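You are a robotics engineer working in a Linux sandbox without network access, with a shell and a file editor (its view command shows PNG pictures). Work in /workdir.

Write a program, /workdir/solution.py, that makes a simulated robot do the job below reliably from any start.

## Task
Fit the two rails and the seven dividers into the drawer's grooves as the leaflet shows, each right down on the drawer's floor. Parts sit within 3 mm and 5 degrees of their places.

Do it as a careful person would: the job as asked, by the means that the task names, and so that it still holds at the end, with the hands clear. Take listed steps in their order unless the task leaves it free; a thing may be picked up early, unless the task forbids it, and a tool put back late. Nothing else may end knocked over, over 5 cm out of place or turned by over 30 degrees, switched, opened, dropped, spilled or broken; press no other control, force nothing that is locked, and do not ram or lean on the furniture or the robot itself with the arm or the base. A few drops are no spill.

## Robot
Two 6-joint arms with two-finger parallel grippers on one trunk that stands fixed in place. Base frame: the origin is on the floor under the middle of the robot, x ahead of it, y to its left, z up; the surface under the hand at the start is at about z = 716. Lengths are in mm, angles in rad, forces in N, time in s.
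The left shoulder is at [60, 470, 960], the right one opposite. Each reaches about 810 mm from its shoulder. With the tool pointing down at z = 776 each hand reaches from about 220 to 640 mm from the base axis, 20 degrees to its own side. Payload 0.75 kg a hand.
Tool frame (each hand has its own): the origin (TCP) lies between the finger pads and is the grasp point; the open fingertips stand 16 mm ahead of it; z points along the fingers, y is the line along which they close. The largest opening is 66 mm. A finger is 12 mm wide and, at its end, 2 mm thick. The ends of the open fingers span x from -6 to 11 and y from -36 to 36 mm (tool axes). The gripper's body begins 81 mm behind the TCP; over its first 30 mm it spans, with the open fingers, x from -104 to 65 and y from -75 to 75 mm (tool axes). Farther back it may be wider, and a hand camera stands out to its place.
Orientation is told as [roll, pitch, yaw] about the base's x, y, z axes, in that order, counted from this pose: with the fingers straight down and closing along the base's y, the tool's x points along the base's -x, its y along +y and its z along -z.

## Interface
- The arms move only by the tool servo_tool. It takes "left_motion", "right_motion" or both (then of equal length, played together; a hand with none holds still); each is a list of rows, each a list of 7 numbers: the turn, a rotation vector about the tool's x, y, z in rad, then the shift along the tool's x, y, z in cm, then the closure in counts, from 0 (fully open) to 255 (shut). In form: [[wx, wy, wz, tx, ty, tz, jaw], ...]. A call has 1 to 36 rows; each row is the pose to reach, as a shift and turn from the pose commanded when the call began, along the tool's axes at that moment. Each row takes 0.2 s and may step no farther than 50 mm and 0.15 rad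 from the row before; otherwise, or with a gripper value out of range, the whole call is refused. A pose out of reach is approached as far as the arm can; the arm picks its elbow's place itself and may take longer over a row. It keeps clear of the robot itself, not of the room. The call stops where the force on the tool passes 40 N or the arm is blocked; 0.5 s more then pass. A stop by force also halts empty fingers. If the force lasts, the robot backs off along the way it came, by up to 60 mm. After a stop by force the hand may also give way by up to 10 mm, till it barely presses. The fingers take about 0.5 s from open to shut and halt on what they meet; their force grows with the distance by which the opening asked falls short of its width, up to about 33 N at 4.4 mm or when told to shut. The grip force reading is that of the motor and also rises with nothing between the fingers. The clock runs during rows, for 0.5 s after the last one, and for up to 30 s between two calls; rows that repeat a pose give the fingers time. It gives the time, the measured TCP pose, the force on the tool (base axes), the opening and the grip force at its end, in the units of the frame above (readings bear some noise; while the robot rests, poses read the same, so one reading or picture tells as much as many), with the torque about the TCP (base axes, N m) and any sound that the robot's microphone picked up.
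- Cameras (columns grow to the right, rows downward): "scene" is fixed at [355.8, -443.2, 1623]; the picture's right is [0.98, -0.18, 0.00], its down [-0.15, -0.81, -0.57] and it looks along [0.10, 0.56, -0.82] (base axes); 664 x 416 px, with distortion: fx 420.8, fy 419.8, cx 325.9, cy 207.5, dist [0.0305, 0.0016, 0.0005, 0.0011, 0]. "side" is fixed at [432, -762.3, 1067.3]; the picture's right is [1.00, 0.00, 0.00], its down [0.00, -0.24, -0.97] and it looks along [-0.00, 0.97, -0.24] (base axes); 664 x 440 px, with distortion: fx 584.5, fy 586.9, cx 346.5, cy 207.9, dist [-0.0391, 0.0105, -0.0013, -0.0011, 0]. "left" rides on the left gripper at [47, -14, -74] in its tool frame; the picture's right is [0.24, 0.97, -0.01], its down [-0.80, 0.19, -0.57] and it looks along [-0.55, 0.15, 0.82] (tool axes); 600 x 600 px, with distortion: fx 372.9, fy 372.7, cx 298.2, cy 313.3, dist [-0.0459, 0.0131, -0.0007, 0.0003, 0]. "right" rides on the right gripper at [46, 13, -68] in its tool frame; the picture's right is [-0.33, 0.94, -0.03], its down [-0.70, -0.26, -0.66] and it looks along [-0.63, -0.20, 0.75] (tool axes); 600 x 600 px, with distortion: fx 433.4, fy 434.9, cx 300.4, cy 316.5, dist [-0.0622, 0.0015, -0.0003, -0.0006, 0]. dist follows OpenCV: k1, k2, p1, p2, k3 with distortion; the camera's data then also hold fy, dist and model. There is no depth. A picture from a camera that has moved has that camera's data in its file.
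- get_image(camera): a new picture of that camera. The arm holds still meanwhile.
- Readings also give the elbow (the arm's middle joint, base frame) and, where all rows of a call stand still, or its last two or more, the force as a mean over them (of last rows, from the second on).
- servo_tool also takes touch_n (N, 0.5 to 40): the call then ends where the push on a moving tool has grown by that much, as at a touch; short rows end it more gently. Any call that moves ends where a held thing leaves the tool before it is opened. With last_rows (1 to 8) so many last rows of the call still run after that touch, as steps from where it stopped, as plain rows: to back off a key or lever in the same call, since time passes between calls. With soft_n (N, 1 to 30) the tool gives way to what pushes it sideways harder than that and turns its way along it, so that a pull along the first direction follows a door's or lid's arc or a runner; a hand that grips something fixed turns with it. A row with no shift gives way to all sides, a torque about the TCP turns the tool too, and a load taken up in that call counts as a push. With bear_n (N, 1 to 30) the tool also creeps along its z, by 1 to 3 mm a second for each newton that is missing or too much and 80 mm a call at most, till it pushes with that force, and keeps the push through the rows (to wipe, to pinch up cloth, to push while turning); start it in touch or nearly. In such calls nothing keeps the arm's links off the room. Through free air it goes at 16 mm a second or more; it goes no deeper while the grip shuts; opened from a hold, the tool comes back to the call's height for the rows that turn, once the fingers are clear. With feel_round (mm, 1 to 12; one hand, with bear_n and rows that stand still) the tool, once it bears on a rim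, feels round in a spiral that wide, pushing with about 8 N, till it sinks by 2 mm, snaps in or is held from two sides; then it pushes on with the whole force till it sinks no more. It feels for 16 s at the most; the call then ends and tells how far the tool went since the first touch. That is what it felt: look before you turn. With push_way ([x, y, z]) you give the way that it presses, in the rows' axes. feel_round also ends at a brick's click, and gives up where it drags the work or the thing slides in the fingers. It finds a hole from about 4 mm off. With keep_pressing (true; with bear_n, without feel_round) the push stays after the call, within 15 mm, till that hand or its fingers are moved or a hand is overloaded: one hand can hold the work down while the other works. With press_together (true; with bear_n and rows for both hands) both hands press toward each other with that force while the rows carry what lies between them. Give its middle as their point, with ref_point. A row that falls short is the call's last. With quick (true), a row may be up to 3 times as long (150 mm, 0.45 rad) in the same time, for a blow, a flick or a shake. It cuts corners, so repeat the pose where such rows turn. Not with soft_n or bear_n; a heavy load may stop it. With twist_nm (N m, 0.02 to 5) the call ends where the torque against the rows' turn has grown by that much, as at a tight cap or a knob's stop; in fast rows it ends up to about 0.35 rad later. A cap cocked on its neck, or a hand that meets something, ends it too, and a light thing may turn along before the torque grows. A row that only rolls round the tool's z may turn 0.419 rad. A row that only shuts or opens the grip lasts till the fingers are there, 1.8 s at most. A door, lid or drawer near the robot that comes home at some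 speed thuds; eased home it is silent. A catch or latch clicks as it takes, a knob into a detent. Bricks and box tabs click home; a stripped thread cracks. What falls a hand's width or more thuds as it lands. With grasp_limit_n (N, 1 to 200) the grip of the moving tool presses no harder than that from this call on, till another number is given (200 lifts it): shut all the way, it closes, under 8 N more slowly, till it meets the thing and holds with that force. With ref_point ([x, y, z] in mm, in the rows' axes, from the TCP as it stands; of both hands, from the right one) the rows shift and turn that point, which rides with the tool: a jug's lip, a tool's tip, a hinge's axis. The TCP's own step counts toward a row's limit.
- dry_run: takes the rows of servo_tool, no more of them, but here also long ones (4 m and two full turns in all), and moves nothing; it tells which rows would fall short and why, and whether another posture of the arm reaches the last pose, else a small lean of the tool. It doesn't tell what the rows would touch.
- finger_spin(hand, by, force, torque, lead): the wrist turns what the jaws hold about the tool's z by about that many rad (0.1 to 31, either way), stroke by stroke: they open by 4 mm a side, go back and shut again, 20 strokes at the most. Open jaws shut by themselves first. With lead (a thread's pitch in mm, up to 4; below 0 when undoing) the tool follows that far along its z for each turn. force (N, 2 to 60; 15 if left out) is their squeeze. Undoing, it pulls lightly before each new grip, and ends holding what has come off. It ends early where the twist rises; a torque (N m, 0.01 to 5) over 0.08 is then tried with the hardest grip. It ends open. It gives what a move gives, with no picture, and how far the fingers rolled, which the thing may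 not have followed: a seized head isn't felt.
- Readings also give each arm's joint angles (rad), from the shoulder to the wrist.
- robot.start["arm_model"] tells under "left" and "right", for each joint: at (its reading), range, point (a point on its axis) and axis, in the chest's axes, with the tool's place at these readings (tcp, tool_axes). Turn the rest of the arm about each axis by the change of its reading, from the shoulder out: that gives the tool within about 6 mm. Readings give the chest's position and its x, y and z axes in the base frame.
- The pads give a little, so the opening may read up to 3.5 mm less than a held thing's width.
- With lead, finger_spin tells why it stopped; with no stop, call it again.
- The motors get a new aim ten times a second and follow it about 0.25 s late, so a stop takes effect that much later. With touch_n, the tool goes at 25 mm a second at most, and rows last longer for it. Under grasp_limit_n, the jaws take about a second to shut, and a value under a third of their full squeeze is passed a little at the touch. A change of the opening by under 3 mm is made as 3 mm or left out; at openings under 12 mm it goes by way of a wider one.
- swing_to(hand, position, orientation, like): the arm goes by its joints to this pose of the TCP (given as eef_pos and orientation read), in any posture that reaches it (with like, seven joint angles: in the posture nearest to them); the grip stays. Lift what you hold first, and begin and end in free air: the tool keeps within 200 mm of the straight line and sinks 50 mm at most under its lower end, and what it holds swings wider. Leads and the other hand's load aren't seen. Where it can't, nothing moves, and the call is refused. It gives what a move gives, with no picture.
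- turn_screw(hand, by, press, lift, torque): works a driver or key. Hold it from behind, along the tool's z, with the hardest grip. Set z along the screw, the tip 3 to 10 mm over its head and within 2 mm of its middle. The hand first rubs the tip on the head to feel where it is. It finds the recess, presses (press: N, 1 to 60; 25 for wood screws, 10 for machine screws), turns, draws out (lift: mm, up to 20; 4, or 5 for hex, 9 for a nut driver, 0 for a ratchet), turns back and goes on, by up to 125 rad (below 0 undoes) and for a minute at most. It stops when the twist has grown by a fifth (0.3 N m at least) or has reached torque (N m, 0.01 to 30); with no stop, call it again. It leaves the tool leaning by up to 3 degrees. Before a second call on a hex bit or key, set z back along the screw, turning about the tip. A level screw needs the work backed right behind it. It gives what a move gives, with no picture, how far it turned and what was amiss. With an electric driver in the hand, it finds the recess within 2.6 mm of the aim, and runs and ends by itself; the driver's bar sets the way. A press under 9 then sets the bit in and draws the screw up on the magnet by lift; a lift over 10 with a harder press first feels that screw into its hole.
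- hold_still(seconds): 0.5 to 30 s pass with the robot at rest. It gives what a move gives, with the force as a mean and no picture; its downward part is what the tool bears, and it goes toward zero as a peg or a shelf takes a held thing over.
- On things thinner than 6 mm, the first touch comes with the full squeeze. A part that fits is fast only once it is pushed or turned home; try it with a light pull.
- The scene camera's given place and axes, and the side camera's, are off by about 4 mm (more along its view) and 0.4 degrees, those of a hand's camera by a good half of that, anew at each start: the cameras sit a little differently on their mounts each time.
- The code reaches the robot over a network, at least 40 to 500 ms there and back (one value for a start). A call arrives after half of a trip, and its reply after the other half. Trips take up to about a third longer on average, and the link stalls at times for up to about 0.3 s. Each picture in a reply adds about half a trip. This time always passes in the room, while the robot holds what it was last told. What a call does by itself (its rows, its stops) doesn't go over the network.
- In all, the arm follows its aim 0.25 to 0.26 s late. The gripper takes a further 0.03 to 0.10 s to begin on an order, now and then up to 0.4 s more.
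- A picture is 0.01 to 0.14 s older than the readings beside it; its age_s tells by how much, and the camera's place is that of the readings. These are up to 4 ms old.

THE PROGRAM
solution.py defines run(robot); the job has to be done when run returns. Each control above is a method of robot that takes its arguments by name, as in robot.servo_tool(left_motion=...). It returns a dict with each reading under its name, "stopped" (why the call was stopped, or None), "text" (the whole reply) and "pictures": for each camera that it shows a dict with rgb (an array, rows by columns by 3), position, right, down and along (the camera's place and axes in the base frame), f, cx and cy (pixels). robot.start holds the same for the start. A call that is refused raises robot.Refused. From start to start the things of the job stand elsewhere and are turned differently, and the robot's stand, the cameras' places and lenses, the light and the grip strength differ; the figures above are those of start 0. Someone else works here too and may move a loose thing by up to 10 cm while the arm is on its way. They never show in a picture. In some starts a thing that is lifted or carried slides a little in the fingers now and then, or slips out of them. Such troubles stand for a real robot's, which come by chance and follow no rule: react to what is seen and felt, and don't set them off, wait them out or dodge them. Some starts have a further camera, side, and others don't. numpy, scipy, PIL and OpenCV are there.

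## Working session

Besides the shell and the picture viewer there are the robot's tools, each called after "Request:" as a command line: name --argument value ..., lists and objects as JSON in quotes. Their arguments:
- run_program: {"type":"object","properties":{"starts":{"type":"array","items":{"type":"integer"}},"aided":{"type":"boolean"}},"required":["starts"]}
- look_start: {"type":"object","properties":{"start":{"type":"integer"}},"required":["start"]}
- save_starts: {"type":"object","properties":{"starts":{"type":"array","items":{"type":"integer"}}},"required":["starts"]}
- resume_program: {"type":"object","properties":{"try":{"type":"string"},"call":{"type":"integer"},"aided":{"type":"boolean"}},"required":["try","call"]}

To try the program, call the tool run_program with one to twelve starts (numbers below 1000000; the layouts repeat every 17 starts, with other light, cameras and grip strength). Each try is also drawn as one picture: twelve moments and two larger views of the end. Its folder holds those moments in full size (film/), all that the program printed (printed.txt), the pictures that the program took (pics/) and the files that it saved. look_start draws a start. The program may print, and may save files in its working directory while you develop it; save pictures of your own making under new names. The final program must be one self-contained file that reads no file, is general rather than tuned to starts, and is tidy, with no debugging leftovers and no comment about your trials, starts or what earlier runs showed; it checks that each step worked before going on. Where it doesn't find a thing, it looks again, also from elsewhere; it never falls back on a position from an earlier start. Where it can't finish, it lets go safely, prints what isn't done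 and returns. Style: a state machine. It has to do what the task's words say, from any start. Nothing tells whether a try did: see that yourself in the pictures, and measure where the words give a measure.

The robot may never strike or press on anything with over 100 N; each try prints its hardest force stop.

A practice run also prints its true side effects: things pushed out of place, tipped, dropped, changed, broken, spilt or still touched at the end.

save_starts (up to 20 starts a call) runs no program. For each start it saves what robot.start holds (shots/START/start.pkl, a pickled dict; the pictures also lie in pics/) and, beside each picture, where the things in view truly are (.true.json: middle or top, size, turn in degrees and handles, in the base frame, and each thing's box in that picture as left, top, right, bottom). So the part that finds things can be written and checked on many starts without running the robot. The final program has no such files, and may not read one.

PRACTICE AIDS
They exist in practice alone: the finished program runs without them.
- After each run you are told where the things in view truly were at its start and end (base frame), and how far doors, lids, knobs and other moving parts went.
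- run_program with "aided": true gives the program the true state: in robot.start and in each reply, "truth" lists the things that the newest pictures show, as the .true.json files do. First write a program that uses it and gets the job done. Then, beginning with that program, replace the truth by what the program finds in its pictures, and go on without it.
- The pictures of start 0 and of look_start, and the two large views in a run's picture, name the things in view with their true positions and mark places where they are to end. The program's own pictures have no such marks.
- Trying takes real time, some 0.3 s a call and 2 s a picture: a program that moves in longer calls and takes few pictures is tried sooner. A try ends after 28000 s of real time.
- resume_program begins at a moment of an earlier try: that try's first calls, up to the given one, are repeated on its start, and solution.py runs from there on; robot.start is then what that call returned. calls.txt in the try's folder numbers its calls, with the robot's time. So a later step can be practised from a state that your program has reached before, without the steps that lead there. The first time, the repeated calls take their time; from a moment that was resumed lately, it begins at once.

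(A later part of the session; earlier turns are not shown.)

```bash
cd /workdir && wc -l src/*.py && cat src/1_base.py
```

```text
  325 src/1_base.py
  243 src/2_vision.py
  280 src/3_arm.py
  212 src/4_world.py
  147 src/5_plan.py
  308 src/6_job.py
 1515 total
"""Fits two grooved rails and seven dividers into the grooves of a drawer.

One Kalman filter holds the places of the drawer and the parts together with the errors of the arms
and cameras; it is fed by matching edge models to the pictures. One arm sets each part in while the
other watches. A part that no single arm can both fetch and fit is stood on the robot's deck and
taken up anew. The job itself is the state machine in class Job.

Lengths are in mm, angles in rad. A pose is a 4 x 4 matrix; a twist is a shift and a rotation vector.
"""
import itertools
from collections import Counter, namedtuple
from functools import cached_property, lru_cache

import cv2
import numpy as np
from scipy.spatial import cKDTree
from scipy.spatial.transform import Rotation

# The kit at its nominal size; its true scale is measured. The drawer's frame has its origin on the
# board under the drawer's middle, y toward the drawer's front and x across it, away from the robot.
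# A part's frame has its origin in the part's middle, x along it and z up.
HALF_WIDTH, HALF_LENGTH = 123.3, 147.95         # to the bottoms of the walls' grooves
WALL, WALL_TOP, FLOOR = 8.3, 67.8, 9.8
BOARD = (163.5, 433.2, 13.5)                    # half width, half length, thickness
PITCH, GROOVE, RAIL_GROOVE = 48.18, 6.62, 12.05
RAIL_X, RAIL_CORE = (-24.07, 41.44), 2.98
RAMP, RAMP_DROP = 2.8, 7.0                      # the lead-in at the top of the end walls
HEIGHT = 48.18
SIZES = {"rail": (295.2, 11.55, HEIGHT), "long": (95.5, 6.05, HEIGHT),
         "short": (58.9, 6.05, HEIGHT), "medium": (78.2, 6.05, HEIGHT)}

# The leaflet's steps: kind of part, lane (from the robot's side) and groove (from the drawer's front).
LEAFLET = (("rail", 1, None), ("rail", 0, None), ("long", 0, 2), ("long", 0, 5), ("short", 1, 1),
           ("short", 1, 3), ("short", 1, 5), ("medium", 2, 2), ("medium", 2, 4))

TABLE_ABOUT = 716.0
DECK_TOP, DECK_FRONT = 833.0, 175.0             # the robot's own platform between its arms
OPEN = 65.9

RANDOM = np.random.default_rng(0)


class Dropped(Exception):
    """The part has left the fingers."""


class Hindered(Exception):
    """A motion cannot be made."""


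# ------------------------------------------------------------------------------------------ poses

def pose(shift=(0, 0, 0), turn=(0, 0, 0)):
    result = np.eye(4)
    result[:3, :3] = cv2.Rodrigues(np.array(turn, float))[0]
    result[:3, 3] = shift
    return result


def pose_from_axes(position, axes):
    left, _, right = np.linalg.svd(np.transpose(axes))
    result = pose(position)
    result[:3, :3] = left @ right
    return result


def inverse(place):
    result = np.eye(4)
    result[:3, :3] = place[:3, :3].T
    result[:3, 3] = -place[:3, 3] @ place[:3, :3]
    return result


def apply(place, points):
    return np.asarray(points) @ place[:3, :3].T + place[:3, 3]


def raised(place, height):
    return pose((0, 0, height)) @ place


def twist(place):
    return np.r_[place[:3, 3], Rotation.from_matrix(place[:3, :3]).as_rotvec()]


def twisted(place, by):
    return place @ pose(by[:3], by[3:])


def adjoint(place):
    result = np.zeros((6, 6))
    result[:3, :3] = result[3:, 3:] = place[:3, :3]
    result[:3, 3:] = np.cross(place[:3, 3], place[:3, :3].T).T
    return result


def unit(vectors):
    return vectors / (np.linalg.norm(vectors, axis=-1, keepdims=True) + 1e-12)


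HALF_TURNS = (pose(), pose(turn=(0, 0, np.pi)))


# ----------------------------------------------------------------------------------------- shapes

def corners(low, high):
    return np.array(list(itertools.product(*zip(low, high))), float)


def lattice(block, spacing):
    """Points all over the surface of a block that is given by its eight corners."""
    block = block.reshape(2, 2, 2, 3)
    shares = []
    for axis in range(3):
        length = np.linalg.norm(np.diff(block, axis=axis), axis=-1).max()
        share = np.linspace(0, 1, int(np.ceil(length / spacing)) + 1)
        shares.append(np.c_[1 - share, share])
    points = np.einsum("ai,bj,ck,ijkx->abcx", *shares, block)
    outside = np.ones(points.shape[:3], bool)
    outside[1:-1, 1:-1, 1:-1] = False
    return points[outside]


def screened(eye, points, boxes):
    """For each point, whether a box lies between it and the eye; all in the boxes' frame."""
    rays = (points - eye).astype(np.float32)
    rays[np.abs(rays) < 1e-6] = 1e-6
    low, high = (boxes[:, 0] + 0.03 - eye).astype(np.float32), (boxes[:, 1] - 0.03 - eye).astype(np.float32)
    enter, leave = np.float32(0), np.float32(1)
    for axis in range(3):
        a, b = low[:, axis] / rays[:, axis, None], high[:, axis] / rays[:, axis, None]
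        enter, leave = np.maximum(enter, np.minimum(a, b)), np.minimum(leave, np.maximum(a, b))
    return (enter < leave).any(1)


class Shape:
    """Edges to match, solids that hide edges, and the coarser boxes that an arm must keep off."""

    def __init__(self):
        self.edges, self.solids, self.bulk = np.empty((0, 2, 3)), np.empty((0, 2, 3)), np.empty((0, 2, 3))

    def add_line(self, *points):
        self.edges = np.r_[self.edges, list(zip(points, points[1:]))]

    def add_solid(self, a, b):
        self.solids = np.r_[self.solids, [np.sort([a, b], axis=0)]]

    def add_bulk(self, a, b):
        self.bulk = np.r_[self.bulk, [np.sort([a, b], axis=0)]]

    def add_frame(self, low, high):
        for a, b in itertools.combinations(np.unique(corners(low, high), axis=0), 2):
            if np.count_nonzero(a - b) == 1:
                self.add_line(a, b)

    def add_block(self, low, high):
        self.add_frame(low, high)
        self.add_solid(low, high)
        self.add_bulk(low, high)

    def add_grooved_face(self, axis, root, face, half, grooves, width, foot, top, chamfer):
        """The chamfered lands between upright grooves, standing out from root to face along an axis."""
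        def point(depth, along, z):
            return (along, depth, z) if axis else (depth, along, z)

        crest, shoulder = face + np.sign(root - face) * chamfer, top - chamfer
        ends = [-half] + [groove + side * width / 2 for groove in grooves for side in (-1, 1)] + [half]
        for a, b in zip(ends[::2], ends[1::2]):
            self.add_frame(point(face, a, foot), point(face, b, shoulder))
            self.add_line(point(crest, a + chamfer, top), point(crest, b - chamfer, top))
            for end, inset in ((a, a + chamfer), (b, b - chamfer)):
                if abs(end) < half:
                    self.add_line(point(root, end, foot), point(root, end, shoulder), point(face, end, shoulder),
                                  point(crest, inset, top), point(root, inset, top))
            self.add_solid(point(root, a, foot), point(face, b, shoulder))
            self.add_solid(point(root, a + chamfer, shoulder - 1), point(crest, b - chamfer, top))


def drawer_shape():
    shape = Shape()
    width, length = HALF_WIDTH + WALL, HALF_LENGTH + WALL
    side_face, end_face = HALF_WIDTH - 2.82, HALF_LENGTH - 3.56
    shape.add_frame((-width, -length, 0), (width, length, WALL_TOP))
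    mouth = np.array([HALF_WIDTH + 0.7, HALF_LENGTH + RAMP, WALL_TOP])
    shape.add_frame(mouth * (-1, -1, 1), mouth)
    shape.add_solid((-width, -length, 0), (width, length, FLOOR))
    shape.add_bulk((-width, -length, 0), (width, length, FLOOR))
    shape.add_block((-143.9, length, 0), (143.9, length + 18, 96.3))
    shape.add_bulk((-16, length, 32), (16, length + 46, 64))
    shape.add_block(np.negative(BOARD), (*BOARD[:2], 0))
    for side in (-1, 1):
        shape.add_solid((side * HALF_WIDTH, -length, 0), (side * width, length, WALL_TOP))
        shape.add_solid((-width, side * HALF_LENGTH, 0), (width, side * length, WALL_TOP - RAMP_DROP))
        shape.add_solid((-width, side * (HALF_LENGTH + RAMP), 0), (width, side * length, WALL_TOP))
        shape.add_bulk((side * side_face, -length, 0), (side * width, length, WALL_TOP))
        shape.add_bulk((-width, side * end_face, 0), (width, side * length, WALL_TOP))
        shape.add_grooved_face(0, side * HALF_WIDTH, side * side_face, HALF_LENGTH,
                               PITCH * np.arange(-2, 3), GROOVE, FLOOR, WALL_TOP, 1.8)
        shape.add_grooved_face(1, side * HALF_LENGTH, side * end_face, HALF_WIDTH,
                               RAIL_X, RAIL_GROOVE, FLOOR, WALL_TOP, 1.8)
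    return shape


def part_shape(kind):
    shape = Shape()
    half = np.array(SIZES[kind]) / 2
    if kind != "rail":
        shoulder, crest = half - (0, 0, 1.2), half - (1.2, 1.2, 0)
        shape.add_frame(-half, shoulder)
        shape.add_frame(crest * (-1, -1, 1), crest)
        shape.add_solid(-half, shoulder)
        shape.add_solid(crest * (-1, -1, 0), crest)
        shape.add_bulk(-half, half)
        return shape
    length, face, top = half
    grooves = PITCH * np.arange(-2, 3)
    shape.add_solid((1.5 - length, -RAIL_CORE, -top), (length - 1.5, RAIL_CORE, top))
    shape.add_bulk(-half, half)
    for side in (-1, 1):
        shape.add_grooved_face(1, side * RAIL_CORE, side * face, length, grooves, GROOVE, -top, top, 1.5)
        for inset, z in ((0, -top), (0, top - 1.5), (1.5, top)):
            shape.add_line((side * (length - inset), inset - face, z), (side * (length - inset), face - inset, z))
        for groove in grooves:
            shape.add_line((groove - GROOVE / 2, side * RAIL_CORE, top), (groove + GROOVE / 2, side * RAIL_CORE, top))
    return shape


def fingers_shape(opening):
    """The outline of the open fingers as a hand's camera sees it, in the tool's frame."""
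    shape = Shape()
    for side in (-1, 1):
        points = (np.array([(-21.5, 5.17, -40), (-1.35, -0.42, 16.1), (8.35, -0.42, 16.1), (8.35, 1.78, 16.1),
                            (14.46, 14.7, -14)]) + (0, opening / 2, 0)) * (1, side, 1)
        shape.add_line(*points[:3])
        shape.add_line(*points[3:])
    return shape


SHAPES = {kind: part_shape(kind) for kind in SIZES}


# --------------------------------------------------------------------------------------- estimate

class Belief:
    """An extended Kalman filter. Its members keep their own means and own a span of the state each."""

    SIZE = 128

    def __init__(self):
        self.covariance = np.zeros((self.SIZE, self.SIZE))
        self.members = []

    def enrol(self, member, spread):
        first = self.members[-1].span.stop if self.members else 0
        member.span = slice(first, first + len(spread))
        self.members.append(member)
        self.loosen(member, spread)

    def loosen(self, member, spread, keep=1.0):
        """Scales the member's errors by keep and adds new ones to them."""
        keep = np.broadcast_to(keep, len(spread))
        self.covariance[member.span] *= keep[:, None]
        self.covariance[:, member.span] *= keep
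        self.covariance[member.span, member.span] += np.diag(np.square(spread))

    def fuse(self, predict, fit):
        """Takes in a fitted pose; predict gives the expected pose and its derivative by the state."""
        done = np.zeros(self.SIZE)
        for _ in range(3):
            expected, slope = predict()
            cross = self.covariance @ slope.T
            gain = cross @ np.linalg.inv(np.eye(6) + fit.information @ slope @ cross)
            step = gain @ (fit.information @ (twist(inverse(expected) @ fit.view) + slope @ done) + fit.pull)
            for member in self.members:
                member.correct((step - done)[member.span])
            done = step
        self.covariance -= gain @ fit.information @ cross.T
        self.covariance = (self.covariance + self.covariance.T) / 2


class Scale:
    """The kit's true size over its nominal one."""

    def __init__(self, belief):
        self.value = 1.0
        belief.enrol(self, [0.03])

    def correct(self, step):
        self.value *= np.exp(step[0])


class Frame:
    """An uncertain pose on a parent: another frame, an arm's tool, or None for the robot's base."""

    def __init__(self, belief):
        self.belief, self.parent, self.local = belief, None, pose()
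        belief.enrol(self, np.zeros(6))

    def put(self, parent, local, spread):
        self.parent, self.local = parent, local
        self.belief.loosen(self, spread, keep=0.0)

    def loosen(self, spread):
        self.belief.loosen(self, spread)

    def correct(self, step):
        self.local = twisted(self.local, step)

    @property
    def place(self):
        return self.parent.place @ self.local if self.parent else self.local

    def slope(self):
        """The derivative of the frame's twist in the base frame by the state."""
        result = self.parent.slope() if self.parent else np.zeros((6, Belief.SIZE))
        result[:, self.span] = adjoint(self.place)
        return result


class Body(Frame):
    def __init__(self, belief, kind, shape):
        super().__init__(belief)
        self.kind, self.shape, self.known = kind, shape, False
```

```bash
cd /workdir && cat src/2_vision.py src/3_arm.py
```

```text
# ----------------------------------------------------------------------------------------- vision
# A view is a body's pose in a camera's frame, in units of the kit's scale.

Outline = namedtuple("Outline", "points ways edge step")
Fit = namedtuple("Fit", "view information pull support count merit")


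def stated_place(data):
    return pose_from_axes(data["position"], [data["right"], data["down"], data["along"]])


class Camera(Frame):
    def __init__(self, belief, name, data, arm=None):
        super().__init__(belief)
        self.name = name
        self.size = np.array(data["rgb"].shape[1::-1])
        self.focal = np.float32([data["f"], data.get("fy", data["f"])])
        self.centre = np.float32([data["cx"], data["cy"]])
        self.distortion = np.float32(data.get("dist", np.zeros(5)))
        self.mount = inverse(arm.start_place) @ stated_place(data) if arm else stated_place(data)
        self.put(arm, self.mount, (1.8, 1.8, 3, .004, .004, .004) if arm else (4, 4, 7, .007, .007, .007))

    def project(self, points):
        depth = np.maximum(points[..., 2], 1e-2)
        x, y = points[..., 0] / depth, points[..., 1] / depth
        k1, k2, p1, p2, _ = self.distortion
        square = np.minimum(x * x + y * y, 2.5)
        gain = 1 + square * (k1 + k2 * square) + 2 * (p1 * y.clip(-2, 2) + p2 * x.clip(-2, 2))
        return np.stack([x * gain + p2 * square, y * gain + p1 * square], -1) * self.focal + self.centre

    def rays(self, pixels):
        plain = (pixels - self.centre) / self.focal
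        return np.c_[cv2.undistortPoints(plain[:, None], np.eye(3), self.distortion)[:, 0], np.ones(len(pixels))]

    def shows(self, points, hidden):
        pixels = self.project(points)
        inside = (points[:, 2] > 10) & (pixels > 3).all(1) & (pixels < self.size - 4).all(1)
        column, row = pixels[inside].astype(int).T
        inside[inside] = ~hidden[row, column]
        return inside

    def covered_by(self, clouds):
        """The pixels that convex clouds of points, given in the base frame, cover."""
        mask = np.zeros(self.size[::-1], np.uint8)
        into_camera = inverse(self.place)
        for cloud in clouds:
            points = apply(into_camera, cloud)
            points = points[points[:, 2] > 5]
            if len(points) > 2:
                cv2.fillConvexPoly(mask, cv2.convexHull(self.project(points).astype(np.int32)), 1)
        return cv2.dilate(mask, np.ones((5, 5), np.uint8)) > 0


class Picture:
    """The edge points of a picture, and the matching of shapes to them."""

    BINS = 12

    def __init__(self, camera, rgb, hidden):
        self.camera, self.rgb, self.hidden, self.place = camera, rgb, hidden, camera.place
        smooth = cv2.GaussianBlur(rgb.astype(np.float32), (0, 0), 0.9)
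        dx, dy = cv2.Scharr(smooth, -1, 1, 0) / 32, cv2.Scharr(smooth, -1, 0, 1) / 32
        xx, yy, xy = (dx * dx).sum(2), (dy * dy).sum(2), (dx * dy).sum(2)
        total, cos2, sin2 = (cv2.GaussianBlur(term, (0, 0), 1.3) for term in (xx + yy, xx - yy, 2 * xy))
        angle = np.arctan2(sin2, cos2) / 2
        nx, ny = np.cos(angle), np.sin(angle)
        steep = np.sqrt(np.maximum(xx * nx * nx + yy * ny * ny + 2 * xy * nx * ny, 0))
        y, x = np.indices(steep.shape, np.float32)
        far_back, back, ahead, far_ahead = (cv2.remap(steep, x + k * nx, y + k * ny, cv2.INTER_LINEAR)
                                            for k in (-3, -1, 1, 3))
        sharp, grain = steep - np.minimum(far_back, far_ahead), np.median(steep)
        crest = (steep > ahead) & (steep >= back) & (np.hypot(cos2, sin2) > 0.7 * total) & ~hidden
        crest &= sharp > np.maximum(0.35 * steep, max(2.2 * grain, 1.2))
        crest[:3] = crest[-3:] = crest[:, :3] = crest[:, -3:] = False
        offset = 0.5 * (back - ahead)[crest] / (back - 2 * steep + ahead)[crest]
        self.normals = np.c_[nx[crest], ny[crest]].astype(float)
        self.pixels = np.c_[x[crest], y[crest]] + self.normals * offset[:, None]
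        self.strength = sharp[crest] / (sharp[crest] + max(4 * grain, 3.0))

    @cached_property
    def distances(self):
        """Quarter pixels to the nearest edge point of each direction; for all, and for strong ones."""
        angle = np.arctan2(self.normals[:, 1], self.normals[:, 0])
        column, row = np.rint(self.pixels).astype(int).T
        result = np.empty((self.BINS, *self.hidden.shape, 2), np.uint8)
        for way, (level, least) in itertools.product(range(self.BINS), enumerate((0, 0.65))):
            chosen = (np.abs(np.sin(angle - way * np.pi / self.BINS)) < 0.25) & (self.strength > least)
            blank = np.ones(self.hidden.shape, np.uint8)
            blank[row[chosen], column[chosen]] = 0
            result[way, ..., level] = np.minimum(cv2.distanceTransform(blank, cv2.DIST_L2, 3), 63) * 4
        result[:, [0, -1]] = result[:, :, [0, -1]] = 255
        return result

    def outline(self, shape, view, screens=(), spacing=2.0):
        """Points along the shape's edges that would show; screens are pairs of a view and its boxes."""
        starts, spans = shape.edges[:, 0], shape.edges[:, 1] - shape.edges[:, 0]
        middles = apply(view, starts + spans / 2)
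        across = np.linalg.norm(np.cross(unit(middles), spans @ view[:3, :3].T), axis=1)
        seen_length = across * self.camera.focal[0] / np.maximum(np.linalg.norm(middles, axis=1), 60)
        counts = np.where(seen_length > 3, np.rint(seen_length / spacing), 0).astype(int)
        edge = np.repeat(np.arange(len(counts)), counts)
        share = (np.arange(len(edge)) - (np.cumsum(counts) - counts)[edge] + 0.5) / counts[edge]
        points = starts[edge] + spans[edge] * share[:, None]
        placed = apply(view, points)
        shown = self.camera.shows(placed, self.hidden)
        for screen_view, boxes in ((view, shape.solids), *screens):
            back = inverse(screen_view)
            shown[shown] = ~screened(back[:3, 3], apply(back, placed[shown]), boxes)
        edge = edge[shown]
        return Outline(points[shown], unit(spans)[edge], edge, np.linalg.norm(spans[edge], axis=1) / counts[edge])

    def trace(self, outline, view):
        """The outline's pixels and normals, and how a twist of the body moves each along its normal."""
        placed = apply(view, outline.points)
        pixels = self.camera.project(placed)
        flow = (self.camera.project(placed[:, None] + 0.01 * view[:3, :3].T) - pixels[:, None]) / 0.01
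        normals = unit(np.einsum("ni,nij->nj", outline.ways, flow))[:, ::-1] * (-1, 1)
        by_shift = np.einsum("nij,nj->ni", flow, normals)
        return pixels, normals, np.c_[by_shift, np.cross(outline.points, by_shift)]

    def support(self, outline, view, twists, blur):
        """For each twist of the view and each point of the outline: how near an edge lies, 0 to 1."""
        normals = self.trace(outline, view)[1]
        way = np.rint(np.arctan2(normals[:, 1], normals[:, 0]) / np.pi * self.BINS).astype(int) % self.BINS
        turns = (view[:3, :3] @ Rotation.from_rotvec(twists[:, 3:]).as_matrix()).astype(np.float32)
        shifts = apply(view, twists[:, None, :3]).astype(np.float32)
        pixels = self.camera.project(outline.points.astype(np.float32) @ turns.transpose(0, 2, 1) + shifts)
        pixels = np.rint(pixels).clip(0, self.camera.size - 1).astype(int)
        nearness = np.exp(-0.5 * (np.arange(256, dtype=np.float32) / (4 * blur)) ** 2) / 2
        found = nearness[self.distances[way, pixels[..., 1], pixels[..., 0]]]
        return found[..., 0] + found[..., 1]

    def search(self, outline, view, prior):
        """A few distinct twists within the prior that lay the outline on edges, found coarse to fine."""
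        few = RANDOM.permutation(len(outline.points))[:250]
        outline = Outline(*(field[few] for field in outline))
        slopes = self.trace(outline, view)[2]
        metric, firmness = slopes.T @ slopes / len(slopes), np.linalg.inv(prior)
        spread = np.sqrt(np.trace(metric @ prior))
        seeds, scatter, blur = np.zeros((1, 6)), 1.5 * prior, np.clip(spread / 2.5, 1.2, 14)
        while spread > 0.8 and blur > 0.8:
            steps = RANDOM.normal(size=(int(np.clip(200 * spread, 400, 3000)), 6)) @ np.linalg.cholesky(scatter).T
            slides = np.eye(6)[RANDOM.integers(3, size=240)] * RANDOM.normal(size=(240, 1)) * np.sqrt(2 * np.diag(prior))
            steps = np.r_[np.zeros_like(seeds), slides, steps]
            trials = np.resize(seeds, steps.shape) + steps
            merit = self.support(outline, view, trials, blur).mean(1) - 0.003 * (trials @ firmness * trials).sum(1)
            trials, seeds = trials[np.argsort(-merit)[:150]], []
            while len(trials) and len(seeds) < 6:
                seeds.append(trials[0])
                apart = trials - trials[0]
                trials = trials[(apart @ metric * apart).sum(1) > (blur + 1) ** 2]
            seeds, scatter, blur = np.array(seeds), np.linalg.inv(4 * metric / blur ** 2 + 2 * firmness), 0.7 * blur
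        return seeds[:3]

    def pair_up(self, pixels, normals, radius):
        """Edge points near traced ones: their indices, those of their partners, and the gaps."""
        def keys(spots, ways):
            return np.c_[spots, reach * 1.5 * (ways[:, 0] ** 2 - ways[:, 1] ** 2), reach * 3 * ways.prod(1)]

        reach = radius + 2.5
        near = np.flatnonzero(((self.pixels > pixels.min(0) - reach) & (self.pixels < pixels.max(0) + reach)).all(1))
        partners = cKDTree(keys(pixels, normals)).query(keys(self.pixels[near], self.normals[near]), k=4,
                                                        distance_upper_bound=1.1 * reach)[1]
        near, partners = near[partners[:, 0] < len(pixels)], partners[partners[:, 0] < len(pixels)]
        partners = np.where(partners < len(pixels), partners, partners[:, :1])
        gaps = ((self.pixels[near, None] - pixels[partners]) * normals[partners]).sum(2)
        best = np.arange(len(near)), np.abs(gaps).argmin(1)
        partners, gaps = partners[best], gaps[best]
        good = (np.abs(gaps) < radius) & (np.abs((self.normals[near] * normals[partners]).sum(1)) > 0.965)
        return near[good], partners[good], gaps[good]

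    def refine(self, outline, view, offset, prior):
        """Draws the outline onto the edge points by least squares. Errors along one edge are shared."""
        firmness = np.linalg.inv(prior)
        depth = np.linalg.norm(apply(view, outline.points), axis=1)
        shared = 0.15 ** 2 + (0.1 * self.camera.focal[0] / depth) ** 2
        for radius in (3.0, 2.0, 1.5, 1.5, 1.5):
            fitted = twisted(view, offset)
            pixels, normals, slopes = self.trace(outline, fitted)
            found, partners, gaps = self.pair_up(pixels, normals, radius)
            weights, edge = self.strength[found] * (1 - (gaps / radius) ** 2) ** 2, outline.edge[partners]
            weights = weights / (0.5 ** 2 + shared[partners] * 2 * np.bincount(outline.edge)[edge])
            information = slopes[partners].T * weights @ slopes[partners]
            pull = slopes[partners].T @ (weights * gaps)
            offset = offset + np.linalg.solve(information + firmness, pull - firmness @ offset)
        support = self.support(outline, view, offset[None], 1.2).mean()
        return Fit(fitted, information, pull, support, len(depth), support - 0.003 * offset @ firmness @ offset)

    def match(self, shape, view, prior, screens=()):
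        """The best fit of the shape about the given view, or None where too little would show to be sure."""
        prior = prior + np.diag([1e-4] * 3 + [1e-9] * 3)
        outline = self.outline(shape, view, screens)
        slopes = self.trace(outline, view)[2]
        if len(slopes) < 20 or len(slopes) < 15 * np.sqrt((slopes @ prior * slopes).sum(1).mean()):
            return None
        fits = []
        for offset in self.search(outline, view, prior):
            if offset.any():
                outline = self.outline(shape, twisted(view, offset), screens)
            if len(outline.points) >= 20:
                fits.append(self.refine(outline, view, offset, prior))
        return max(fits, key=lambda fit: fit.merit, default=None)

    def cast(self, plane):
        """The edge points cast onto a plane's z = 0: rows of x, y and the stroke that each stands for."""
        eye = inverse(plane) @ self.place
        rays = [self.camera.rays(self.pixels + k * self.normals[:, ::-1] * (-1, 1)) @ eye[:3, :3].T for k in (0, 1)]
        down = unit(rays[0])[:, 2] < -0.3
        here, there = (eye[:2, 3] - ray[down, :2] * eye[2, 3] / ray[down, 2:] for ray in rays)
        return np.c_[here, there - here]


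def rectangles(pictures, plane, reach, size, cell, yaws):
    """Poses in the plane, best first, at which the pictures show the sides of a rectangle."""
    strokes = np.concatenate([picture.cast(plane) for picture in pictures])
    reach = reach + size[0] / 2
    strokes = strokes[np.hypot(*strokes[:, :2].T) < reach - cell]
    angles, lengths = np.arctan2(strokes[:, 3], strokes[:, 2]), np.hypot(*strokes[:, 2:].T)
    cells, halves = int(2 * reach / cell) + 1, np.rint(np.array(size) / (2 * cell)).astype(int)
    peaks = []
    for yaw in yaws:
        turn = pose(turn=(0, 0, yaw))
        index = np.rint((strokes[:, :2] @ turn[:2, :2] + reach) / cell).astype(int)
        score = np.zeros((cells, cells), np.float32)
        for along, across in ((0, 1), (1, 0)):
            chosen = np.abs(np.sin(angles - yaw - along * np.pi / 2)) < 0.15
            ink = np.bincount(index[chosen, across] * cells + index[chosen, along], lengths[chosen] / cell, cells ** 2)
            ink = cv2.GaussianBlur(ink.reshape(cells, cells).astype(np.float32), (3, 3), 0)
            side = np.sqrt(np.abs(cv2.boxFilter(np.minimum(ink, len(pictures) / 2), -1,
                                                (2 * int(halves[along]) + 1, 1), normalize=False)))
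            both = np.roll(side, halves[across], 0) + np.roll(side, -halves[across], 0)
            score += both if along else both.T
        tops = np.argwhere((score == cv2.dilate(score, np.ones((9, 9), np.uint8))) & (score > 0.4 * score.max()))
        peaks += [(score[i, j], i, j, turn) for i, j in tops]
    kept = []
    for _, i, j, turn in sorted(peaks, key=lambda peak: -peak[0]):
        place = turn @ pose((i * cell - reach, j * cell - reach, 0))
        if all((np.abs(apply(back, place[:3, 3])[:2]) > (8 * cell, 5 * cell)).any() or abs(back[1, :3] @ place[:3, 0]) > 0.4
               for back in kept):
            kept.append(inverse(place))
            yield plane @ place


# ------------------------------------------------------------------------------------------- arms

Obstacles = namedtuple("Obstacles", "turns shifts halves margins")


def obstacles_from(items):
    """Packs triples of a pose, boxes in its frame and the margin to keep from them."""
    backs, halves, margins = [], [], []
    for place, boxes, margin in items:
        for low, high in np.asarray(boxes, float):
            backs.append(inverse(place @ pose((low + high) / 2)))
            halves.append((high - low) / 2)
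            margins.append(margin)
    backs = np.float32(backs)
    return Obstacles(backs[:, :3, :3], backs[:, :3, 3:], np.float32(halves)[..., None], np.float32(margins)[:, None])


def gaps_to(obstacles, points):
    """Each point's distance from the nearest obstacle, less that obstacle's margin."""
    beyond = np.maximum(np.abs(obstacles.turns @ np.float32(points.T) + obstacles.shifts) - obstacles.halves, 0)
    return (np.sqrt((beyond * beyond).sum(1)) - obstacles.margins).min(0)


@lru_cache(maxsize=None)
def finger_clouds(opening):
    """The fingers as convex clouds of points in the tool's frame."""
    sections = ((16, -2, 8.5, 2), (-14, -12.5, 15, 14.7), (-40, -21, 22, 24), (-48, -23, 29, 27), (-81, -24, 29, 27))
    clouds = []
    for side, pair in itertools.product((-1, 1), zip(sections, sections[1:])):
        block = [(x, side * (opening / 2 + y), z) for z, back, front, thick in pair
                 for x in (back, front) for y in (0, thick)]
        clouds.append(lattice(np.array(block), 6 if pair[0][0] > 0 else 12))
    return clouds


class Arm:
    """An arm's geometry, the errors of its readings, and its motion.

    Its joints are waist, shoulder, elbow, forearm roll, wrist bend and wrist roll. The true angles
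    differ from those read by an offset, a sag under the arm's weight and a play that comes and goes.
    """

    AXES = (2, 1, 1, 0, 1, 0)
    FLANGE = pose(turn=(0, np.pi / 2, 0))
    LOWEST, HIGHEST = np.array([-2.4, -2.2, 0.3, -2.7, 0.3, -2.85]), np.array([2.4, 0.3, 2.5, 2.7, 2.02, 2.85])
    PLAY = np.array([1.0, 1.0, 1.2, 2.0, 1.5, 2.5]) * 1e-3
    SCATTER = np.array([1.2, 2.0, 3.0, 2.5, 3.0, 2.5]) * 1e-3
    LEAST_STEP = np.array([0.6, 0.6, 0.8, 1.5, 1.5, 2.5]) * 1e-3
    FINGERTIP = np.array([2.5, 0, 16])

    def __init__(self, robot, side, belief):
        self.robot, self.side, self.belief = robot, side, belief
        model = robot.start["arm_model"][side]
        pivots = np.array([*model["point"], model["tcp"]])[[1, 3, 5, 7]] + np.round(robot.start["chest position"])
        upper, fore, self.hand_length = np.linalg.norm(np.diff(pivots, axis=0), axis=1)
        self.shoulder, self.lengths = pivots[0], (upper, fore)
        self.start_place = pose_from_axes(pivots[3], model["tool_axes"])
        self.errors = np.zeros((3, 6))
        belief.enrol(self, np.r_[.025, .02, .02, .05, .05, .05, 0, .002, .002, .008, .008, .008, self.PLAY])
        self.camera = Camera(belief, side, robot.start["pictures"][side], self)
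        self.read = self.solve(self.start_place)
        self.opening, self.closure, self.held, self.aim = robot.start[side + "_grip_width"], 0.0, None, None
        lens = self.camera.mount[:3, 3]
        self.links = ((1, [[(0, -45, -35), (upper + 30, 45, 85)]], 50),
                      (2, [[(0, -40, -30), (fore + 20, 40, 30)]], 40),
                      (6, [[(-24, -75, -112), (24, 75, -81)], [(-32, -40, -200), (32, 40, -112)],
                           [(-115, -30, -160), (-24, 30, -88)], [lens - (16, 16, 26), lens + (22, 16, 6)]], 18))
        self.link_clouds = [(link, lattice(corners(*box), spacing))
                            for link, boxes, spacing in self.links for box in boxes]
        # How far each joint's aim must lead it: by its load, by friction against its heading, and a rest.
        self.heading = np.zeros(6)
        self.lead = np.c_[np.zeros(6), [.004, .009, .008, .004, .0015, .004], np.zeros(6)]
        self.lead_covariance = np.tile(np.diag([.002, .003, .003]) ** 2, (6, 1, 1))

    # geometry

    def frames(self, joints):
        """The poses of the six links and of the tool."""
        offsets = (0, 0, *self.lengths, 0, 0)
        result = [pose(self.shoulder)]
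        for angle, axis, offset in zip(joints, self.AXES, offsets):
            result.append(result[-1] @ pose((offset, 0, 0), [angle * (k == axis) for k in range(3)]))
        return np.array([*result[1:], result[-1] @ pose((self.hand_length, 0, 0)) @ self.FLANGE])

    def tool(self, joints):
        return self.frames(joints)[6]

    def solve(self, place):
        upper, fore = self.lengths
        x, y, z = wrist = place[:3, 3] - self.hand_length * place[:3, 2] - self.shoulder
        elbow = np.arccos(np.clip((wrist @ wrist - upper ** 2 - fore ** 2) / (2 * upper * fore), -1, 1))
        waist = np.arctan2(y, x)
        lift = -np.arctan2(z, np.hypot(x, y)) - np.arctan2(fore * np.sin(elbow), upper + fore * np.cos(elbow))
        rest = pose(turn=(0, -lift - elbow, 0)) @ pose(turn=(0, 0, -waist)) @ place @ self.FLANGE.T
        return np.array([waist, lift, elbow, np.arctan2(rest[1, 0], -rest[2, 0]),
                         np.arccos(np.clip(rest[0, 0], -1, 1)), np.arctan2(rest[0, 1], rest[0, 2])])

    def reach(self, place, slack=0.0):
        """The true joint angles for a pose of the tool, or None where it is beyond the arm."""
        joints = self.solve(place)
        read = joints - self.errors[0]
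        return joints if (read > self.LOWEST - slack).all() and (read < self.HIGHEST + slack).all() else None

    def loads(self, joints):
        """The torques of the arm's own weight, in N m."""
        frames = self.frames(joints)
        result = np.zeros(6)
        for weight, link, centre in ((7.8, 1, (200, 0, 0)), (7.3, 2, (180, 0, 0)), (8.8, 6, (-12, 0, -120))):
            for joint, axis in enumerate(self.AXES[:link + 1]):
                lever = apply(frames[link], centre) - frames[joint, :3, 3]
                result[joint] += weight * (lever[0] * frames[joint, 1, axis] - lever[1] * frames[joint, 0, axis])
        return result / 1000

    def clouds(self, joints, opening):
        """The fingers and the other links as two lists of convex clouds of points in the base frame."""
        frames = self.frames(joints)
        return ([apply(frames[6], cloud) for cloud in finger_clouds(round(opening))],
                [apply(frames[link], cloud) for link, cloud in self.link_clouds])

    def boxes(self, joints):
        """The arm as pairs of a pose and boxes in its frame."""
        frames = self.frames(joints)
        fingers = [(cloud.min(0), cloud.max(0)) for cloud in finger_clouds(round(self.opening))]
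        return [(frames[6], np.array(fingers))] + [(frames[link], np.array(boxes)) for link, boxes, _ in self.links]

    def clearance(self, joints, opening, obstacles, cargo=None):
        """The least room between the obstacles and the arm; cargo are further points on the tool."""
        fingers, links = self.clouds(joints, opening)
        if cargo is not None:
            fingers.append(apply(self.tool(joints), cargo))
        return min(gaps_to(obstacles, np.concatenate(fingers)).min() - 1.5,
                   gaps_to(obstacles, np.concatenate(links)).min() - 6)

    # estimate

    def error(self, joints):
        return self.errors[0] + self.errors[1] * self.loads(joints) + self.errors[2]

    @property
    def joints(self):
        return self.read + self.errors[0] + self.errors[1] * self.read_loads + self.errors[2]

    @cached_property
    def read_loads(self):
        return self.loads(self.read)

    @property
    def place(self):
        return self.tool(self.joints)

    def slope(self):
        frames = self.frames(self.joints)
        axes = frames[range(6), :3, self.AXES]
        by_joint = np.c_[np.cross(frames[:6, :3, 3], axes), axes].T
        result = np.zeros((6, Belief.SIZE))
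        result[:, self.span] = np.c_[by_joint, by_joint * self.read_loads, by_joint]
        return result

    def correct(self, step):
        self.errors += step.reshape(3, 6)

    def note_place(self, place):
        """Takes in a reading of the tool's pose. The farther the arm went, the more its play changed."""
        read = self.solve(place)
        keep = np.exp(-np.sqrt(np.abs(read - self.read).max() / 0.6))
        self.errors[2] *= keep
        self.belief.loosen(self, np.r_[np.zeros(12), self.PLAY * np.sqrt(1 - keep ** 2)], np.repeat([1, 1, keep], 6))
        self.read, self.read_loads = read, self.loads(read + self.errors[0])

    def stated(self, reply):
        turn = Rotation.from_euler("xyz", reply[self.side + "_orientation"]).as_rotvec()
        return pose(reply[self.side + "_eef_pos"], turn) @ pose(turn=(0, np.pi, 0))

    def note(self, reply):
        self.note_place(self.stated(reply))
        self.opening = reply[self.side + "_grip_width"]

    # motion

    def take_aim(self):
        """Rows count from the commanded pose; this makes it known, by commanding the present one."""
        reply = self.robot.hold_still(seconds=0.5)
        self.aim = self.stated(reply)
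        try:
            reply = self.robot.swing_to(hand=self.side, position=reply[self.side + "_eef_pos"],
                                        orientation=reply[self.side + "_orientation"],
                                        like=reply[self.side + "_joint angles"])
        except self.robot.Refused:
            log('swing refused')  #dbg
            self.lead_covariance[:, 2, 2] += 0.02 ** 2
        self.note(reply)

    def send(self, aims):
        """Plays the aims, one a row, at the present closure."""
        while aims:
            steps = np.array([twist(inverse(self.aim) @ aim) for aim in aims[:36]])
            count = 1 + np.argmax(np.r_[np.linalg.norm(np.diff(steps[:, 3:], axis=0), axis=1), 1] > 0.148)
            rows = [np.r_[step[3:], step[:3] / 10, self.closure].tolist() for step in steps[:count]]
            last, aims = aims[count - 1], aims[count:]
            try:
                reply = self.robot.servo_tool(**{self.side + "_motion": rows})
            except self.robot.Refused as refusal:
                raise Hindered(f"a motion was refused: {refusal}") from refusal
            self.note(reply)
            astray = np.linalg.norm(self.stated(reply)[:3, 3] - last[:3, 3]) > 50
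            self.aim = None if reply["stopped"] or astray or "out of reach" in reply["text"] else last
            if self.held and self.opening < 1.5:
                raise Dropped()
            if self.aim is None:
                raise Hindered(f"the {self.side} arm was stopped: {reply['stopped']}")

    def play(self, knots, pace):
        """Moves the aim through these joint angles at up to pace mm a row, easing in and out."""
        path = np.concatenate([np.linspace(a, b, int(np.abs(b - a).max() / 0.03) + 2) for a, b in zip(knots, knots[1:])])
        tools = [self.tool(joints) for joints in path]
        moves = np.array([twist(inverse(a) @ b) for a, b in zip(tools, tools[1:])])
        lengths = np.max([np.linalg.norm(moves[:, :3], axis=1), 330 * np.linalg.norm(moves[:, 3:], axis=1),
                          250 * np.abs(np.diff(path, axis=0)).max(1)], axis=0)
        marks, gone, aims = np.r_[0, np.cumsum(lengths + 1e-9)], 0.0, []
        while gone < marks[-1]:
            gone += min(pace, 12 + gone, max(0.7, (marks[-1] - gone) / 2))
            aims.append(self.tool([np.interp(gone, marks, angles) for angles in path.T]))
        self.send(aims)

    def lead_terms(self, read):
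        return np.c_[self.loads(read), self.heading, np.ones(6)]

    def learn_lead(self, travel):
        """Updates the lead of the joints that have just slid freely."""
        self.heading = np.where(self.heading, self.heading, np.sign(travel) * (np.abs(travel) > 0.002))
        terms = self.lead_terms(self.read)
        self.lead_covariance[:, 2, 2] += np.clip(0.01 * np.abs(travel).max(), 0.0005, 0.002) ** 2
        cross = np.einsum("jab,jb->ja", self.lead_covariance, terms) * np.abs(self.heading)[:, None]
        gain = cross / ((cross * terms).sum(1) + self.SCATTER ** 2)[:, None]
        self.lead += gain * (self.solve(self.aim) - self.read - (self.lead * terms).sum(1))[:, None]
        self.lead_covariance -= gain[:, :, None] * cross[:, None]

    def drive(self, waypoints, pace, free=True):
        """Goes through true joint angles; free tells that nothing is touched on the way."""
        if self.aim is None:
            self.take_aim()
        origin = here = self.read
        knots, self.heading = [self.solve(self.aim)], np.zeros(6)
        for waypoint in waypoints:
            step = waypoint - self.error(waypoint) - here
            step *= (np.abs(step) > self.LEAST_STEP) | (step * self.heading > 0)
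            self.heading = np.where(step, np.sign(step), self.heading)
            knots += [read + (self.lead * self.lead_terms(read)).sum(1) for read in (here, here + step)]
            here = here + step
        self.play(knots, pace)
        rec('drive', side=self.side, origin=origin, goal=here, aim=self.solve(self.aim), read=self.read, heading=self.heading, lead=self.lead.copy(), free=free, err=self.tool(self.read)[:3, 3] - self.tool(here)[:3, 3])  #dbg
        if free:
            self.learn_lead(self.read - origin)

    def glide(self, *places, pace=10.0, free=True):
        """Moves the tool along straight lines through the given poses."""
        waypoints, here = [], self.place
        for place in places:
            step = twist(inverse(here) @ place)
            count = int(np.linalg.norm(step * (1, 1, 1, 200, 200, 200)) / pace) + 1
            waypoints += [self.reach(twisted(here, step * k / count), slack=0.15) for k in range(1, count + 1)]
            here = place
        if any(waypoint is None for waypoint in waypoints):
            raise Hindered(f"the {self.side} arm does not reach")
        self.drive(waypoints, 1.5 * pace, free)

    def settle(self, place, within):
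        """Goes to a pose in free air, and corrects until the tool is that near."""
        for _ in range(3):
            self.glide(place)
            if np.linalg.norm(twist(inverse(self.place) @ place) * (1, 1, 1, 60, 60, 60)) < within:
                return

    def grip(self, opening):
        if self.aim is None:
            self.take_aim()
        self.closure = 255 * (1 - opening / OPEN)
        self.send([self.aim] * 3)
```

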